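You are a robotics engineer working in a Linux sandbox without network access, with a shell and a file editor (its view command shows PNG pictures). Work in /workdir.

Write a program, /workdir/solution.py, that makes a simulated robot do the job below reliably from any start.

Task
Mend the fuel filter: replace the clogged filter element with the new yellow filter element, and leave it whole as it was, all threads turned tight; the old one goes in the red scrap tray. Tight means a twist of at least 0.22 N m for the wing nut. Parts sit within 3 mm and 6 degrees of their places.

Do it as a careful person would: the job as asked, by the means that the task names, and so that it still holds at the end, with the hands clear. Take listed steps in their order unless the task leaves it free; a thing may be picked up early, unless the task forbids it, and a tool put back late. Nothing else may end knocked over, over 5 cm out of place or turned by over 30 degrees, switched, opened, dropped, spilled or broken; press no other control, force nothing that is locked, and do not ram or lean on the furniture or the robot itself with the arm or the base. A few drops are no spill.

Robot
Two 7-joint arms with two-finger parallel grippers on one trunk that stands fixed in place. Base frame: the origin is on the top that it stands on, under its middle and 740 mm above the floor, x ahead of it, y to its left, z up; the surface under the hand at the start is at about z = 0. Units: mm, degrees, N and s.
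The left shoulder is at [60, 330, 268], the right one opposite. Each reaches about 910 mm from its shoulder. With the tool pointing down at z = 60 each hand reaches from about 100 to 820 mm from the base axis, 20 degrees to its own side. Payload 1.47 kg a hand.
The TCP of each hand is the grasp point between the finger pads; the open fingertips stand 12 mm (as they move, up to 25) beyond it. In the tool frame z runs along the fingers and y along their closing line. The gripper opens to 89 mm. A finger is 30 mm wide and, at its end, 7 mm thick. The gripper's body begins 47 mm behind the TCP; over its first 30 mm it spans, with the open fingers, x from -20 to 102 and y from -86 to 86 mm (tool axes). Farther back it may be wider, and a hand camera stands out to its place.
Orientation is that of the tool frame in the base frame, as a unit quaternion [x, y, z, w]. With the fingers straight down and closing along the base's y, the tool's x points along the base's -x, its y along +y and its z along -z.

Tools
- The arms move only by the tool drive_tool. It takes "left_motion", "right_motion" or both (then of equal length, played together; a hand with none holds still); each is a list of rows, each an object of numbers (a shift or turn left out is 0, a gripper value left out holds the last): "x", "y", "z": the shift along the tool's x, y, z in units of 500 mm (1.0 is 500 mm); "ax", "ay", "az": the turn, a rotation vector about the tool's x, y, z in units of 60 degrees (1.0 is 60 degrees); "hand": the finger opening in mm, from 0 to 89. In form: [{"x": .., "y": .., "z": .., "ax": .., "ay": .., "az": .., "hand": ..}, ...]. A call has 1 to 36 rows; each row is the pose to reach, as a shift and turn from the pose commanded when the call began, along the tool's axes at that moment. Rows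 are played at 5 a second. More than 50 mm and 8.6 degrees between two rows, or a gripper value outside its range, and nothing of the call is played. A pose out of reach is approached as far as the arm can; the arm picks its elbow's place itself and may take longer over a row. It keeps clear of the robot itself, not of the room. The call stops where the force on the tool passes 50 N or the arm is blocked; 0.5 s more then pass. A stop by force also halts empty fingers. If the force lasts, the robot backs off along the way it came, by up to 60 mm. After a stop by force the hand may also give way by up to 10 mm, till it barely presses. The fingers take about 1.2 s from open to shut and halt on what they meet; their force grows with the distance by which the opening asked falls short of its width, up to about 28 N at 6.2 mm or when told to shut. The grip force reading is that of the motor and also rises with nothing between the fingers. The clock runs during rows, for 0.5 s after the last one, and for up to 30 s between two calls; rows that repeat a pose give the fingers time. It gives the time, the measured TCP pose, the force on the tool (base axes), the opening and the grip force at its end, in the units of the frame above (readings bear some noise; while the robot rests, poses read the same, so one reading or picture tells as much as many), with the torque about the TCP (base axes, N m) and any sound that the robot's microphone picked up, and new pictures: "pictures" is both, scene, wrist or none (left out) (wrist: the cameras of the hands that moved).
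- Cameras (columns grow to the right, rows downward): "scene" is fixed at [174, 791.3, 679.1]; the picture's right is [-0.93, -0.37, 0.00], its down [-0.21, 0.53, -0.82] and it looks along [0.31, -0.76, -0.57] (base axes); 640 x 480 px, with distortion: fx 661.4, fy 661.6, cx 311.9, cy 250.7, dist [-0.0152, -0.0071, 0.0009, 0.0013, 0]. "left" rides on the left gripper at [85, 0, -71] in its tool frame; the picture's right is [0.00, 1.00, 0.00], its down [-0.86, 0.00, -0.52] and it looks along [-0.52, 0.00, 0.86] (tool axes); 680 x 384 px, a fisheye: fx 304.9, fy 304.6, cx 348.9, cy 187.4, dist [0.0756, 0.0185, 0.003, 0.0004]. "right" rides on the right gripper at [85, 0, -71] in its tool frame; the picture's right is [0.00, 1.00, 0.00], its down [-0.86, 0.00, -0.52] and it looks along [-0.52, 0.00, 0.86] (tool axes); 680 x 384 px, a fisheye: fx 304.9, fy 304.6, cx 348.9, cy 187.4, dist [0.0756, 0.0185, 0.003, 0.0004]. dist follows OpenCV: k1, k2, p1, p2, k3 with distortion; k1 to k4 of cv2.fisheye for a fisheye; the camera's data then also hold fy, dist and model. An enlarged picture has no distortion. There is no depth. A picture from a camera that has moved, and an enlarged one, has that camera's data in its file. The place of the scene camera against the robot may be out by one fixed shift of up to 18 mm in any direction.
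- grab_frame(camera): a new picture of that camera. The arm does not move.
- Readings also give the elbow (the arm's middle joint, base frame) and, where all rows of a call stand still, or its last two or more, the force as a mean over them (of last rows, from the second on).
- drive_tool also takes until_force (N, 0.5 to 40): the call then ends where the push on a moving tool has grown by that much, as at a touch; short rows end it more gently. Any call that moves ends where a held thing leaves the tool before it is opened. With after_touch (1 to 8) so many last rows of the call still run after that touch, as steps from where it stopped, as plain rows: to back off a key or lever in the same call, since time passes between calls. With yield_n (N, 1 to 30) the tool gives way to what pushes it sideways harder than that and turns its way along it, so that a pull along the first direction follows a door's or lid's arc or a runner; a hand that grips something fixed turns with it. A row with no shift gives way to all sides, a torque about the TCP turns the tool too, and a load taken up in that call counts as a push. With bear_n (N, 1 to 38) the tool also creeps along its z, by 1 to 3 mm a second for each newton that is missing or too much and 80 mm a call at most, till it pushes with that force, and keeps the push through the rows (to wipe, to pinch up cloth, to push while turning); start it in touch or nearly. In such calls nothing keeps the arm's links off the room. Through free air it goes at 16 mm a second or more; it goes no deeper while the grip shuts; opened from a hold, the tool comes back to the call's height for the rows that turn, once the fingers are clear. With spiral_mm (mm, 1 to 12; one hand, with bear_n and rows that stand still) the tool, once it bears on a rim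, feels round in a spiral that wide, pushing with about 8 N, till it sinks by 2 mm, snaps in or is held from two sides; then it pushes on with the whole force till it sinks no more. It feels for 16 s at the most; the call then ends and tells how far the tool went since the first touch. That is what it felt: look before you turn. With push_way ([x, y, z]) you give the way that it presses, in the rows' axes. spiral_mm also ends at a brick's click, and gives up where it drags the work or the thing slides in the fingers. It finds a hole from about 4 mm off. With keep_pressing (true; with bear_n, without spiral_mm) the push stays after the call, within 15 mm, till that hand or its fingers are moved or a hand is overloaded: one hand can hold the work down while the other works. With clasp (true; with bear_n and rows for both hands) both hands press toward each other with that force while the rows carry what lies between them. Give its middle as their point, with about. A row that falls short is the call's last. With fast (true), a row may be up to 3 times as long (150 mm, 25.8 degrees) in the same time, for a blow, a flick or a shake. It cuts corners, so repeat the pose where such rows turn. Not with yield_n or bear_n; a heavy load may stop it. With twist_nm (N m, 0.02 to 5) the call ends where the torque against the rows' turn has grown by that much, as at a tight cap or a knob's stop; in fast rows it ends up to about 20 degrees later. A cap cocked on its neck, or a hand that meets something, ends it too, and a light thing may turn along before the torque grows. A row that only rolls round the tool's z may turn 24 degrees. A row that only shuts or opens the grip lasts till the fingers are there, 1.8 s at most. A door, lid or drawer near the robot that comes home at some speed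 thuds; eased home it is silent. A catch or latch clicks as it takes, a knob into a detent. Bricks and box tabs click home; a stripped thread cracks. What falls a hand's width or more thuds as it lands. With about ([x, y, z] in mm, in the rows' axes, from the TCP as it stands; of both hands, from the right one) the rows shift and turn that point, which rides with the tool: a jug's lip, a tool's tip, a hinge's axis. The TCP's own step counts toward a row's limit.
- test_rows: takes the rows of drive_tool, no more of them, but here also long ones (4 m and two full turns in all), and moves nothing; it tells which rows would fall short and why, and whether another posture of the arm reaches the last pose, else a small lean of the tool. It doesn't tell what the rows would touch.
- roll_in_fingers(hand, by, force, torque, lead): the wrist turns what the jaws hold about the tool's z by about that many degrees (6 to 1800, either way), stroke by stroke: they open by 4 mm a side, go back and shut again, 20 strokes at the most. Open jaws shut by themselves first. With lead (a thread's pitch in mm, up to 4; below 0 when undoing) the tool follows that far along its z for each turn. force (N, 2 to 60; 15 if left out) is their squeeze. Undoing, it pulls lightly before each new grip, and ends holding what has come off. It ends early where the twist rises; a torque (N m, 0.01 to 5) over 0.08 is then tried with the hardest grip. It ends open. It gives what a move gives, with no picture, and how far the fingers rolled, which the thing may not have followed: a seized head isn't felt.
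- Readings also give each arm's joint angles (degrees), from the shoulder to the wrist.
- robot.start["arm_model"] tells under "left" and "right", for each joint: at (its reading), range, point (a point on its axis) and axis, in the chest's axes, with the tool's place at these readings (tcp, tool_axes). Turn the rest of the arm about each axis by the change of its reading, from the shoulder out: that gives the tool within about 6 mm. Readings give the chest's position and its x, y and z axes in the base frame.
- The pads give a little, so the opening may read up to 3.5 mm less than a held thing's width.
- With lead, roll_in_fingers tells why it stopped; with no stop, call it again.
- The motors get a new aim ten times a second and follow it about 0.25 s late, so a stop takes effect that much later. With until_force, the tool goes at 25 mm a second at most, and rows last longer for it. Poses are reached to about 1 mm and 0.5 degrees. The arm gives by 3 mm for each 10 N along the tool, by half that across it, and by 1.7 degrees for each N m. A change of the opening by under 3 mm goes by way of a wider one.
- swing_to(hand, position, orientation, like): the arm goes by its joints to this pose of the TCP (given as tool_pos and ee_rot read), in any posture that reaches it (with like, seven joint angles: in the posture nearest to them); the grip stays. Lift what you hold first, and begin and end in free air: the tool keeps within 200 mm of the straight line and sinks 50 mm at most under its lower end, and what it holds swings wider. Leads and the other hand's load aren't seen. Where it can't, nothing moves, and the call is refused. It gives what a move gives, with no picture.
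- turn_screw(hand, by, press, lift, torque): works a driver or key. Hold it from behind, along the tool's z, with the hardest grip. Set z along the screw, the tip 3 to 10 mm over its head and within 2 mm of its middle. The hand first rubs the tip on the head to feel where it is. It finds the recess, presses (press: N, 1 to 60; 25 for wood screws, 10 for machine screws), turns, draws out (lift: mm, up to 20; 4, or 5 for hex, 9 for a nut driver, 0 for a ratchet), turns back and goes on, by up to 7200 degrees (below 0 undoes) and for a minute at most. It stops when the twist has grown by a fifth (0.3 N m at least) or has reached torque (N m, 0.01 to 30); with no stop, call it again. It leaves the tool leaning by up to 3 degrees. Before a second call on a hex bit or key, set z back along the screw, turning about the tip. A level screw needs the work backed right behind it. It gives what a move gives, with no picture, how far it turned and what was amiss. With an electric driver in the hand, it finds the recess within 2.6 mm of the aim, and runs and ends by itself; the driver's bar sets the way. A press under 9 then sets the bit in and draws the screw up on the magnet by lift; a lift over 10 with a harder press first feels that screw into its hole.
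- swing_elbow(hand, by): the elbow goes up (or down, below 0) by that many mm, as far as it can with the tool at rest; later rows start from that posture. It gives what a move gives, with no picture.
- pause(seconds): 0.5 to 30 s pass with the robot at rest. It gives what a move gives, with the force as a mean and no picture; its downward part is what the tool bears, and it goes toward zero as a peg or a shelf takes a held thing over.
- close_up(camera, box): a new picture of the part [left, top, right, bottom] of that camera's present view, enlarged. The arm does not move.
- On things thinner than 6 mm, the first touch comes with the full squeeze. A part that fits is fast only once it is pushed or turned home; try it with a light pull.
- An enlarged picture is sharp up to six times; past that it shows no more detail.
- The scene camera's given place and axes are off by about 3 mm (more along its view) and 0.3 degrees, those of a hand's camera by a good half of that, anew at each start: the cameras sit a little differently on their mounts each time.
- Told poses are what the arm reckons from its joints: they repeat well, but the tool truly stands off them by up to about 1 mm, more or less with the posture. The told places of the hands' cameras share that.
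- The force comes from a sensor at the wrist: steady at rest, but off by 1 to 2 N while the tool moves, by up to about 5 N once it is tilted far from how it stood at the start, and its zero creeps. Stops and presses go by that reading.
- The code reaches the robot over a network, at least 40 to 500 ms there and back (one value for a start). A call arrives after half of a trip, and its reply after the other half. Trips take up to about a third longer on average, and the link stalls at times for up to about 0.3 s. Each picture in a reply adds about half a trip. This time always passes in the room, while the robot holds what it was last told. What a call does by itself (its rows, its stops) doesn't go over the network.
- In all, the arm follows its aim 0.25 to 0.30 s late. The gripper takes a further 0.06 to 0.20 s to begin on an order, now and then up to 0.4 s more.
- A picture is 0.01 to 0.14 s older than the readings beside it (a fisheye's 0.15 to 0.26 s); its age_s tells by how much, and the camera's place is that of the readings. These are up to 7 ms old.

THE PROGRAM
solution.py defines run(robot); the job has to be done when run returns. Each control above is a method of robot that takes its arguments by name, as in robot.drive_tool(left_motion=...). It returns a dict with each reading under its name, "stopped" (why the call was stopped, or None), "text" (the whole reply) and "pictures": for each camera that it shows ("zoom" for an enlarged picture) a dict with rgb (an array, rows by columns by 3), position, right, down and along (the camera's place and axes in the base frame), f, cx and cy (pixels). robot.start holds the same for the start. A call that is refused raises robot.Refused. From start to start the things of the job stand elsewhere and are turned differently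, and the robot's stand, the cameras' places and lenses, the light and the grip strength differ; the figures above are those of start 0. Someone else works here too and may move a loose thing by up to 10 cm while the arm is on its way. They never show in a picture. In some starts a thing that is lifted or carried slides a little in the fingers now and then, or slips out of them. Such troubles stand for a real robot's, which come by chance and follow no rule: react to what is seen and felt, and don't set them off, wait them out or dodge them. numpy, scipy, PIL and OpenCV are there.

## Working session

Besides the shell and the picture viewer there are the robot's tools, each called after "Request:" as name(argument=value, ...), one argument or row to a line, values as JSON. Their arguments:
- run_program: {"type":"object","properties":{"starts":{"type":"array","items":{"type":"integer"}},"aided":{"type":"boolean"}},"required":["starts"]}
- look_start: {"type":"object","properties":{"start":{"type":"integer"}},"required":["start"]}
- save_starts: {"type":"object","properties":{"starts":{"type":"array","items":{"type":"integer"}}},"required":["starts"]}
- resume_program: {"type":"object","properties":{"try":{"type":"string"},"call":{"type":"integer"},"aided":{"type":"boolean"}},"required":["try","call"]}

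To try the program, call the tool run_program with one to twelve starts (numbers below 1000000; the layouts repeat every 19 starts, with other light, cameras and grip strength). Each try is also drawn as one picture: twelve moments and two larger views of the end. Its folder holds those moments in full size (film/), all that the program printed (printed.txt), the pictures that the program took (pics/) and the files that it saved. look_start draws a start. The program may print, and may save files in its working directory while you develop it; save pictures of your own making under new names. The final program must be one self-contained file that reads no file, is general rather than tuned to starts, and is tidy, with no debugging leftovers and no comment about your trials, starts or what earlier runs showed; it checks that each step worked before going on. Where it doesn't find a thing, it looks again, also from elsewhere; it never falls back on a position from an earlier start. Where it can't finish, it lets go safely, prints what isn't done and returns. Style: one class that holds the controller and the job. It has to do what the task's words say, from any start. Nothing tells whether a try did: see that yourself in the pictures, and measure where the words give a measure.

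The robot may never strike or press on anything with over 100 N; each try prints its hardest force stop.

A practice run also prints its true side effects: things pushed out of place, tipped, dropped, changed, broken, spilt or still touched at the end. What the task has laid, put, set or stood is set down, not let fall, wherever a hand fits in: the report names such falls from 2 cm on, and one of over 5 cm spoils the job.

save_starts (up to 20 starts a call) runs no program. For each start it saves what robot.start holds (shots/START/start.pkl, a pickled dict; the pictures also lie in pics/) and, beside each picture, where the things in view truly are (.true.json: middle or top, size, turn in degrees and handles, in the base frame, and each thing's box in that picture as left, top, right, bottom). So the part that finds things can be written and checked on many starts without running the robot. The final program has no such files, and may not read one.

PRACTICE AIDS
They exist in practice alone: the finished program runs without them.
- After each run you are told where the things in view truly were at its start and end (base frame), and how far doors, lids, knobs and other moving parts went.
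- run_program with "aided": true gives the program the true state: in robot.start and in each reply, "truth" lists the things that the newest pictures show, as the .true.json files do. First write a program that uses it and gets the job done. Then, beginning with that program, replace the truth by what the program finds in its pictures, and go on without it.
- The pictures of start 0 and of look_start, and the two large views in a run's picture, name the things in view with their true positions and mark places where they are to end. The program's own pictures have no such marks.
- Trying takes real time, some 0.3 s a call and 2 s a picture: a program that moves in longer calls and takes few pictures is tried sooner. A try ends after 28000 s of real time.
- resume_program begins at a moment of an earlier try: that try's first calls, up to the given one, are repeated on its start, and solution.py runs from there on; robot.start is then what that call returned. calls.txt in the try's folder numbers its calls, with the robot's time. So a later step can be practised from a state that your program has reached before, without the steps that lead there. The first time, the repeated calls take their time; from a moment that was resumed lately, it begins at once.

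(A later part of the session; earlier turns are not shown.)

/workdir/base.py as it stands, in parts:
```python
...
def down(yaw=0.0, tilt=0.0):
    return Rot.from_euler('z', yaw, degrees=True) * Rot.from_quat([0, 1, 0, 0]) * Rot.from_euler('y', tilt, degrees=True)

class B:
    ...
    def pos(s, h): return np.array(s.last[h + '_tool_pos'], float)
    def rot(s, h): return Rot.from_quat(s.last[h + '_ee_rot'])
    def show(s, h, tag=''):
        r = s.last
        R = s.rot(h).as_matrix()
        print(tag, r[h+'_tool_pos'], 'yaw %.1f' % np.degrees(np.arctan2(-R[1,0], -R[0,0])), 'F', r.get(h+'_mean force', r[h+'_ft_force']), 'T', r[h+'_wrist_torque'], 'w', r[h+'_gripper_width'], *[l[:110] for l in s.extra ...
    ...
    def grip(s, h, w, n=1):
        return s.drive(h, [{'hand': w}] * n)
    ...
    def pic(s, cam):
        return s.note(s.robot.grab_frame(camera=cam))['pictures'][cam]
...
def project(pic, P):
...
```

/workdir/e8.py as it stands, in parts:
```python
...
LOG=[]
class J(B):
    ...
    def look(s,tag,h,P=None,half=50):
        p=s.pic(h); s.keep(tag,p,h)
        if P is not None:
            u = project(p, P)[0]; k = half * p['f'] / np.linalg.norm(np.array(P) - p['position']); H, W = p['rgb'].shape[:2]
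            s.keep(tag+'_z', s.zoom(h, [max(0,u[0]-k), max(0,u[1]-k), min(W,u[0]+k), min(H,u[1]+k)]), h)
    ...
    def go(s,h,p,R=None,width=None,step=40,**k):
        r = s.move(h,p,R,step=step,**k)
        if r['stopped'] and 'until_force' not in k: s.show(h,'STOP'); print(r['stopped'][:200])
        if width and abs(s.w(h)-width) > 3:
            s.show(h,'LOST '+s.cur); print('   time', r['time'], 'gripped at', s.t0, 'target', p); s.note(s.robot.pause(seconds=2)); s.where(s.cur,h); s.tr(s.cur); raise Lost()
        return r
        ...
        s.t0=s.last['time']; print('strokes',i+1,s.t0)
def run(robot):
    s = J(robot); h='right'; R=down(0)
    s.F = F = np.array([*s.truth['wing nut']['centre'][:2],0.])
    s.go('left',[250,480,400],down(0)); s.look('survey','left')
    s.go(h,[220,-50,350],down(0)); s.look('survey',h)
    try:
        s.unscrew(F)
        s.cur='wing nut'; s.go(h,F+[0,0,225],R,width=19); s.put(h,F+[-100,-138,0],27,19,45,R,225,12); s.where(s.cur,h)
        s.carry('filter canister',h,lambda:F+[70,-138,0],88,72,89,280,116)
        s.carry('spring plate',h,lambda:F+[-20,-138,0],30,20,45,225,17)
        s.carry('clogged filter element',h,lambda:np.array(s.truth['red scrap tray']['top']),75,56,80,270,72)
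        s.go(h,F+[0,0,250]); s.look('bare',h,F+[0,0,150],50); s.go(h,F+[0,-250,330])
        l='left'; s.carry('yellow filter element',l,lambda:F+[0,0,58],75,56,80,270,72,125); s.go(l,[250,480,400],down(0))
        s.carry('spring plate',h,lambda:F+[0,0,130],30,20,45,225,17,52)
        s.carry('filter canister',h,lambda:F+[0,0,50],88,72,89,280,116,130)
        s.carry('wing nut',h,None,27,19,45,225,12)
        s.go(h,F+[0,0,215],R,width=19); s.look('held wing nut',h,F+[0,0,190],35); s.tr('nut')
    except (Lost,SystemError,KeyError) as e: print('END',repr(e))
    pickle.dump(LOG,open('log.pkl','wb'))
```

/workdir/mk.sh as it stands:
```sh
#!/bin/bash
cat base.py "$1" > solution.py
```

Request:
run_program(
  starts=[8,6,14,12,27,24],
  aided=true,
)

```text
start 8: the program ran to its end; ended at 203 s after 140 calls; force stops 0; side effects: none; picture: runs/011_start8/film.png
truly, at the start (base frame, mm): yellow filter element middle [326.0, 238.0, 36.0], turned 16.0 degrees; filter canister middle [305.0, 80.0, 108.0], turned -90.0 degrees; wing nut middle [305.0, 80.0, 177.0], turned -90.0 degrees; red scrap tray top [305.0, -205.0, 4.0], turned -90.0 degrees; scrap tray middle [305.0, -205.0, 18.0], turned -90.0 degrees; leaflet middle [615.0, 68.0, 133.0], turned -89.0 degrees
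truly, at the end (base frame, mm): yellow filter element middle [327.0, 238.0, 36.0], turned 16.0 degrees; filter canister middle [305.0, 80.0, 108.0], turned -90.0 degrees; wing nut middle [305.0, 80.0, 177.0], turned -90.0 degrees; red scrap tray top [305.0, -205.0, 4.0], turned -90.0 degrees; leaflet middle [615.0, 68.0, 133.0], turned -89.0 degrees; scrap tray middle [305.0, -205.0, 18.0], turned -90.0 degrees
lost 2.0 [327.4 238.1 180.9]
    T yellow filter element [328.0, 238.0, 36.0] [56.0, 56.0, 72.0] 16.0 0 [0.0, 72.0]
27.2 [(75, 0.2, -0.1, 0), (42, 0.6, 0.0, 0), (75, -0.5, -0.5, 0), (42, 0.8, -34.7, 0), (75, 'LOST'), (42, 0.1, 0.0, 0), (75, 0.8, 0.1, 0), (42, 0.2, 0.3, 0), (75, 0.1, -0.1, 0), (42, 0.4, -0.2, 0), (75, 0.1, -0.3, 0), (42, 0.9, -0.4, 0), (75, -0.6, -0.2, 0), (42, 1.1, 0.4, 0)]

start 6: the program ran to its end; ended at 218 s after 139 calls; force stops 0; side effects: none; picture: runs/011_start6/film.png
truly, at the start (base frame, mm): yellow filter element middle [387.0, 196.0, 36.0], turned -100.0 degrees; filter canister middle [305.0, 80.0, 108.0], turned -90.0 degrees; wing nut middle [305.0, 80.0, 177.0], turned -90.0 degrees; red scrap tray top [305.0, -205.0, 4.0], turned -90.0 degrees
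truly, at the end (base frame, mm): yellow filter element middle [387.0, 196.0, 36.0], turned -105.0 degrees; filter canister middle [305.0, 80.0, 108.0], turned -90.0 degrees; wing nut middle [305.0, 80.0, 177.0], turned -90.0 degrees; red scrap tray top [305.0, -205.0, 4.0], turned -90.0 degrees; leaflet middle [601.0, 266.0, 133.0], turned -98.0 degrees; scrap tray middle [305.0, -205.0, 18.0], turned -90.0 degrees
lost 4.1 [387.5 255.7 269.9]
    T yellow filter element [396.0, 215.0, 36.0] [56.0, 56.0, 72.0] -105.0 0 [0.0, 72.0]
lost 3.4 [387.7 195.8 237.1]
    T yellow filter element [385.0, 196.0, 36.0] [56.0, 56.0, 72.0] -105.0 0 [0.0, 72.0]
27.2 [(75, -0.2, 0.1, 0), (42, 0.9, 0.2, 0), (75, 'LOST'), (42, -1.0, 0.1, 0), (75, 0.5, -0.2, 0), (42, -0.2, -0.3, 0), (75, -0.3, 0.4, 0), (42, 0.8, -7.1, 0), (75, 0.0, 0.1, 0), (42, 'LOST'), (75, 0.9, 0.0, 0), (42, -0.3, -36.6, 0), (75, -1.0, 0.1, 0), (42, 0.1, -6.4, 0)]

start 14: the program ran to its end; ended at 232 s after 143 calls; force stops 0; side effects: none; picture: runs/011_start14/film.png
truly, at the start (base frame, mm): yellow filter element middle [245.0, 202.0, 36.0], turned -141.0 degrees; filter canister middle [305.0, -20.0, 108.0], turned -90.0 degrees; wing nut middle [305.0, -20.0, 177.0], turned -90.0 degrees; red scrap tray top [305.0, -305.0, 4.0], turned -90.0 degrees; leaflet middle [526.0, 183.0, 133.0], turned -78.0 degrees; scrap tray middle [305.0, -305.0, 18.0], turned -90.0 degrees
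truly, at the end (base frame, mm): yellow filter element middle [246.0, 202.0, 36.0], turned -135.0 degrees; filter canister middle [305.0, -20.0, 108.0], turned -90.0 degrees; wing nut middle [305.0, -20.0, 177.0], turned -90.0 degrees; red scrap tray top [305.0, -305.0, 4.0], turned -90.0 degrees; leaflet middle [526.0, 183.0, 133.0], turned -78.0 degrees; scrap tray middle [305.0, -305.0, 18.0], turned -90.0 degrees
27.5 [(75, 0.4, -0.6, 0), (42, 0.8, -13.0, 1), (75, 0.2, 0.1, 0), (42, 0.2, 0.4, 0), (75, 0.1, -0.2, 0), (42, -0.4, -38.5, 0), (75, 0.0, 0.2, 0), (42, 0.0, 0.3, 0), (75, -0.1, 0.0, 0), (42, -0.1, 0.1, 0), (75, 0.1, -0.5, 0), (42, 1.1, -0.2, 0), (75, 0.7, 0.1, 0), (42, 0.9, -6.9, 0)]

start 12: the program ran to its end; ended at 258 s after 141 calls; force stops 0; side effects: none; picture: runs/011_start12/film.png
truly, at the start (base frame, mm): yellow filter element middle [288.0, 289.0, 36.0], turned 115.0 degrees; filter canister middle [305.0, 80.0, 108.0], turned -90.0 degrees; wing nut middle [305.0, 80.0, 177.0], turned -90.0 degrees; red scrap tray top [305.0, -205.0, 4.0], turned -90.0 degrees; leaflet middle [534.0, 98.0, 133.0], turned -99.0 degrees; scrap tray middle [305.0, -205.0, 18.0], turned -90.0 degrees
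truly, at the end (base frame, mm): yellow filter element middle [289.0, 288.0, 36.0], turned 104.0 degrees; filter canister middle [305.0, 80.0, 108.0], turned -90.0 degrees; wing nut middle [305.0, 80.0, 177.0], turned -90.0 degrees; red scrap tray top [305.0, -205.0, 4.0], turned -90.0 degrees; leaflet middle [534.0, 98.0, 133.0], turned -99.0 degrees; scrap tray middle [305.0, -205.0, 18.0], turned -90.0 degrees
lost 5.5 [287.8 349.1 269.7]
    T yellow filter element [288.0, 334.0, 36.0] [56.0, 56.0, 72.0] 94.0 0 [0.0, 72.0]
22.4 [(75, 0.2, -0.3, 0), (42, 0.7, 0.1, 0), (75, 0.1, -0.3, 0), (42, 0.8, -0.3, 0), (75, -0.4, -1.2, 0), (42, -0.4, -0.4, 0), (75, 'LOST'), (42, 0.4, 0.2, 0), (75, 0.7, -0.3, 0), (42, -0.6, 0.1, 0), (75, 0.6, 0.8, 0), (42, -0.3, -0.5, 0), (75, 1.4, -0.7, 0), (42, 0.1, 0.0, 0)]

start 27: the program ran to its end; ended at 227 s after 136 calls; force stops 0; side effects: none; picture: runs/011_start27/film.png
truly, at the start (base frame, mm): yellow filter element middle [326.0, 238.0, 36.0], turned 16.0 degrees; filter canister middle [305.0, 80.0, 108.0], turned -90.0 degrees; wing nut middle [305.0, 80.0, 177.0], turned -90.0 degrees; red scrap tray top [305.0, -205.0, 4.0], turned -90.0 degrees; scrap tray middle [305.0, -205.0, 18.0], turned -90.0 degrees
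truly, at the end (base frame, mm): yellow filter element middle [328.0, 238.0, 36.0], turned 15.0 degrees; filter canister middle [305.0, 80.0, 108.0], turned -90.0 degrees; wing nut middle [305.0, 80.0, 177.0], turned -90.0 degrees; red scrap tray top [305.0, -205.0, 4.0], turned -90.0 degrees; leaflet middle [615.0, 68.0, 133.0], turned -89.0 degrees; scrap tray middle [305.0, -205.0, 18.0], turned -90.0 degrees
lost 2.4 [326.9 238.1 196.2]
    T yellow filter element [322.0, 256.0, 36.0] [56.0, 56.0, 72.0] 21.0 0 [0.0, 72.0]
lost 3.0 [321.7 255.  230.1]
    T yellow filter element [321.0, 248.0, 36.0] [56.0, 56.0, 72.0] 23.0 0 [0.0, 72.0]
lost 2.8 [321.1 248.2 270.5]
    T yellow filter element [402.0, 263.0, 36.0] [56.0, 56.0, 72.0] 23.0 0 [0.0, 72.0]
28.0 [(75, 0.4, -0.1, 0), (42, -0.2, -0.3, 0), (75, 0.2, -4.0, 0), (42, -0.5, 0.1, 0), (75, 0.3, -7.3, 0), (42, -0.2, 0.2, 0), (75, 1.3, 0.3, 0), (42, 0.5, 0.5, 0), (75, 'LOST'), (42, 'LOST'), (75, 'LOST'), (42, -0.6, 0.4, 0), (75, 0.0, -1.0, 0), (42, -1.4, -37.5, 0)]

start 24: the program ran to its end; ended at 220 s after 140 calls; force stops 0; side effects: none; picture: runs/011_start24/film.png
truly, at the start (base frame, mm): yellow filter element middle [331.0, 266.0, 36.0], turned 171.0 degrees; filter canister middle [305.0, 80.0, 108.0], turned -90.0 degrees; wing nut middle [305.0, 80.0, 177.0], turned -90.0 degrees; red scrap tray top [305.0, -205.0, 4.0], turned -90.0 degrees; leaflet middle [567.0, 226.0, 133.0], turned -93.0 degrees
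truly, at the end (base frame, mm): yellow filter element middle [333.0, 265.0, 36.0], turned 137.0 degrees; filter canister middle [305.0, 80.0, 108.0], turned -90.0 degrees; wing nut middle [305.0, 80.0, 177.0], turned -90.0 degrees; red scrap tray top [305.0, -205.0, 4.0], turned -90.0 degrees; leaflet middle [567.0, 226.0, 133.0], turned -93.0 degrees; scrap tray middle [305.0, -205.0, 18.0], turned -90.0 degrees
lost 2.7 [333.  265.1 237.6]
    T yellow filter element [333.0, 250.0, 36.0] [56.0, 56.0, 72.0] 139.0 0 [0.0, 72.0]
26.4 [(75, -0.3, -0.2, 0), (42, 2.0, 0.3, 0), (75, 1.0, -0.3, 0), (42, 0.2, 0.5, 0), (75, -0.3, 0.1, 0), (42, 0.8, -0.2, 0), (75, -0.3, 0.4, 0), (42, 0.6, -0.2, 0), (75, 0.9, -0.6, 0), (42, 'LOST'), (75, -1.0, 0.3, 0), (42, 0.1, 0.4, 0), (75, 1.0, 0.0, 0), (42, 1.5, 0.1, 0)]
```

```bash
cd /workdir; cat > geo.py <<'EOF'
import pickle,glob,numpy as np,cv2
from base import *
for d in sorted(glob.glob('runs/010_*')):
    L=pickle.load(open(d+'/log.pkl','rb'))
    seq=[]
    for e in L:
        for k in ('yellow filter element','red scrap tray'):
            o=e['truth'].get(k); 
            if o:
                c=(k[0],tuple((o.get('centre') or o['top'])[:2]))
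                if c not in seq: seq.append(c)
    print(d,seq[:5])
# orthographic unwarp at given height for measuring
def ortho(pic,c,z,half,n=600):
    g=np.linspace(-half,half,n); X,Y=np.meshgrid(g,g,indexing='ij')
    P=np.c_[c[0]+X.ravel(),c[1]+Y.ravel(),np.full(n*n,z)]
    u=project(pic,P).reshape(n,n,2).astype(np.float32)
    im=cv2.remap(pic['rgb'][:,:,::-1],u[...,0],u[...,1],cv2.INTER_LINEAR)
    st=5 if half<40 else 10 if half<120 else 50
    for v in np.arange(-(half//st)*st,half+1,st):
        k=int((v+half)/2/half*(n-1)); cv2.line(im,(k,0),(k,8),(0,255,255)); cv2.line(im,(0,k),(8,k),(0,255,255))
        cv2.circle(im,(k,n//2),1,(0,0,255),-1); cv2.circle(im,(n//2,k),1,(0,0,255),-1)
    return im
L=pickle.load(open('runs/010_start13/log.pkl','rb'))
T={}
for e in L: T.setdefault(e['tag'],[]).append(e)
F=(305,30)
ims=[ortho(T['survey'][1]['pic'],(300,50),0,500),ortho(T['bare'][0]['pic'],F,10,100),ortho(T['bare_z'][0]['pic'],F,57,55),
ortho(T['stud_z'][0]['pic'],F,178,30),ortho(T['hover filter canister_z'][0]['pic'],F,166,39),ortho(T['hover spring plate_z'][0]['pic'],F,132.5,35)]
cv2.imwrite('view/a.jpg',np.vstack([np.hstack(ims[:3]),np.hstack(ims[3:])]))
EOF
python3 geo.py
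```

```text
runs/010_start0 [('y', (472.0, 209.0)), ('r', (305.0, -105.0)), ('y', (305.0, 180.0))]
runs/010_start12 [('y', (288.0, 289.0)), ('r', (305.0, -205.0))]
runs/010_start13 [('y', (290.0, 231.0)), ('r', (305.0, -255.0)), ('y', (305.0, 30.0))]
runs/010_start14 [('y', (245.0, 202.0)), ('r', (305.0, -305.0)), ('y', (305.0, -20.0)), ('y', (305.0, -21.0))]
runs/010_start2 [('y', (186.0, 119.0)), ('r', (305.0, -205.0))]
runs/010_start5 [('y', (331.0, 266.0)), ('r', (305.0, -205.0)), ('y', (305.0, 80.0)), ('y', (305.0, 79.0))]
runs/010_start6 [('y', (387.0, 196.0)), ('r', (305.0, -205.0)), ('y', (305.0, 79.0)), ('y', (305.0, 80.0))]
runs/010_start8 [('y', (326.0, 238.0)), ('r', (305.0, -205.0)), ('y', (336.0, 233.0)), ('y', (336.0, 239.0)), ('y', (364.0, 222.0))]
```

View /workdir/view/a.jpg

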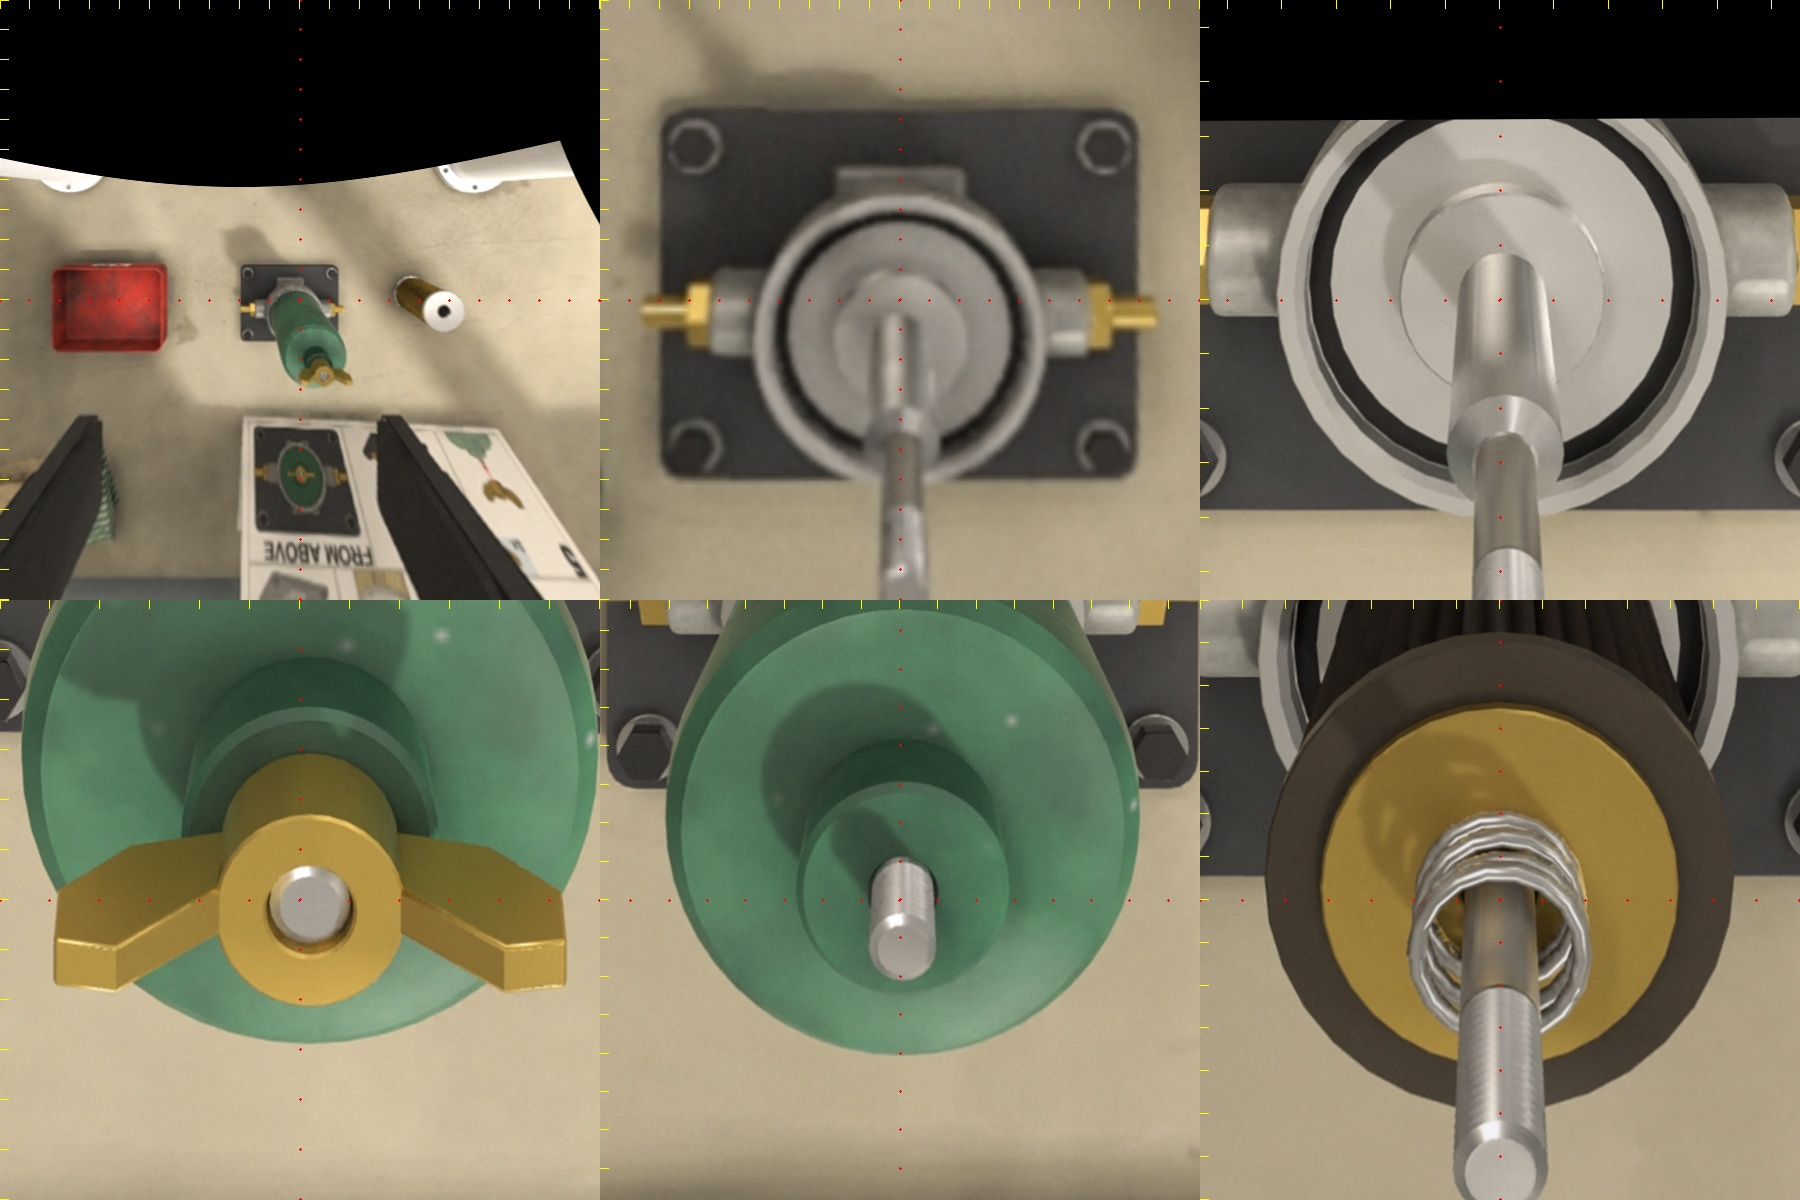

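```bash
cd /workdir; python3 - <<'EOF'
s=open('e8.py').read()
s=s[:s.index('def run(robot)')]+'''
def run(robot):
    s = J(robot); h='right'; l='left'; F=np.array([305,30,0.])
    s.go(h,[330,-250,400],down(0))
    s.go(l,[305,420,330],down(-60,0)); s.go(l,[305,300,170],down(-90,-35)); s.show(l)
    s.look('side',l,F+[0,0,150],50); s.look('side2',l,F+[0,0,60],90)
    s.go(l,[305,420,330],down(-90,-45)); s.show(l); print(s.last['left_joint angles'])
    for yaw,w in ((0,89),(-90,89),(-90,56),(-90,19),(-270,89)):
        s.go(h,F+[0,0,240],down(max(yaw,-170)),grip=w); s.go(h,F+[0,0,240],down(yaw)); s.grip(h,w)
        s.look('hand',l,F+[0,0,310],135); LOG[-1]['other']=(s.pos(h),s.rot(h).as_quat())
    s.go(l,[305,480,400],down(-45,0)); s.go(l,[305,480,400],down(0,0))
    s.go(h,F+[0,0,240],down(-130)); s.go(h,F+[-100,0,230],down(0,-25)); s.look('side3',h,F+[0,0,170],35)
    pickle.dump(LOG,open('log.pkl','wb'))
'''
open('e10.py','w').write(s)
EOF
./mk.sh e10.py
cat > geo2.py <<'EOF'
import pickle,glob,numpy as np,cv2,sys
from base import *
def ortho(pic,c,ex,ey,half,n=620):
    g=np.linspace(-half,half,n); V,U=np.meshgrid(g,g,indexing='ij')
    P=np.array(c)+U.reshape(-1,1)*np.array(ex)+V.reshape(-1,1)*np.array(ey)
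    u=project(pic,P).reshape(n,n,2).astype(np.float32)
    im=cv2.remap(pic['rgb'][:,:,::-1],u[...,0],u[...,1],cv2.INTER_LINEAR)
    im=(255*(im/255.)**0.6).astype(np.uint8)
    st=5 if half<40 else 10 if half<100 else 20
    vs=np.arange(-(half//st)*st,half+1,st)
    for v in vs:
        k=int(round((v+half)/2/half*(n-1)))
        cv2.putText(im,str(v),(k-10,12),0,0.35,(0,255,255)); cv2.putText(im,str(v),(0,k+4),0,0.35,(0,255,255))
        for w in vs: cv2.circle(im,(k,int(round((w+half)/2/half*(n-1)))),1,(0,0,255),-1)
    return im
if __name__=='__main__':
    L=pickle.load(open(glob.glob('runs/012*')[0]+'/log.pkl','rb'))
    T={}
    for e in L: T.setdefault(e['tag'],[]).append(e)
    ims=[]
    for i,e in enumerate(T['hand_z'][:4]):
        p,q=e['other']; R=Rot.from_quat(q).as_matrix()
        ims.append(ortho(e['pic'],p-60*R[:,2],R[:,0] if i==0 else R[:,1],R[:,2],120))
    ims.append(ortho(T['side_z'][0]['pic'],(305,30,166),(1,0,0),(0,0,-1),39))
    ims.append(ortho(T['side3_z'][0]['pic'],(305,30,166),(0,1,0),(0,0,-1),39))
    cv2.imwrite('view/a.jpg',np.vstack([np.hstack(ims[:3]),np.hstack(ims[3:])]))
EOF
```

```text
(no output)
```

Request:
run_program(
  starts=[13],
  aided=true,
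)

```text
start 13: the program ran to its end; ended at 40 s after 39 calls; force stops 0; side effects: none; picture: runs/012_start13/film.png
truly, at the start (base frame, mm): yellow filter element middle [290.0, 231.0, 36.0], turned -38.0 degrees; filter canister middle [305.0, 30.0, 108.0], turned -90.0 degrees; wing nut middle [305.0, 30.0, 177.0], turned -90.0 degrees; red scrap tray top [305.0, -255.0, 4.0], turned -90.0 degrees; leaflet middle [599.0, 160.0, 133.0], turned -93.0 degrees; scrap tray middle [305.0, -255.0, 18.0], turned -90.0 degrees
truly, at the end (base frame, mm): yellow filter element middle [290.0, 231.0, 36.0], turned -38.0 degrees; filter canister middle [305.0, 30.0, 108.0], turned -90.0 degrees; wing nut middle [305.0, 30.0, 177.0], turned -90.0 degrees; red scrap tray top [305.0, -255.0, 4.0], turned -90.0 degrees; scrap tray middle [305.0, -255.0, 18.0], turned -90.0 degrees; leaflet middle [599.0, 160.0, 133.0], turned -93.0 degrees
 [304.8, 382.3, 281.7] yaw -68.5 F [0.2, 0.1, 0.2] T [-0.01, 0.03, -0.01] w 88.8 left hand out of reach, approached as far as the arm can: row 3 (row 3: joint 2, 7 at its end (1 is at the sho
 [304.7, 382.5, 283.1] yaw -69.0 F [0.2, 0.3, -0.2] T [-0.05, 0.03, -0.02] w 88.8 left hand out of reach, approached as far as the arm can: row 1 (row 1: joint 2, 7 at its end (1 is at the sho
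[110.7, -115.4, -24.0, 134.6, -50.5, 142.1, -175.4]
```

```bash
cd /workdir; python3 geo2.py
```

```text
(no output)
```

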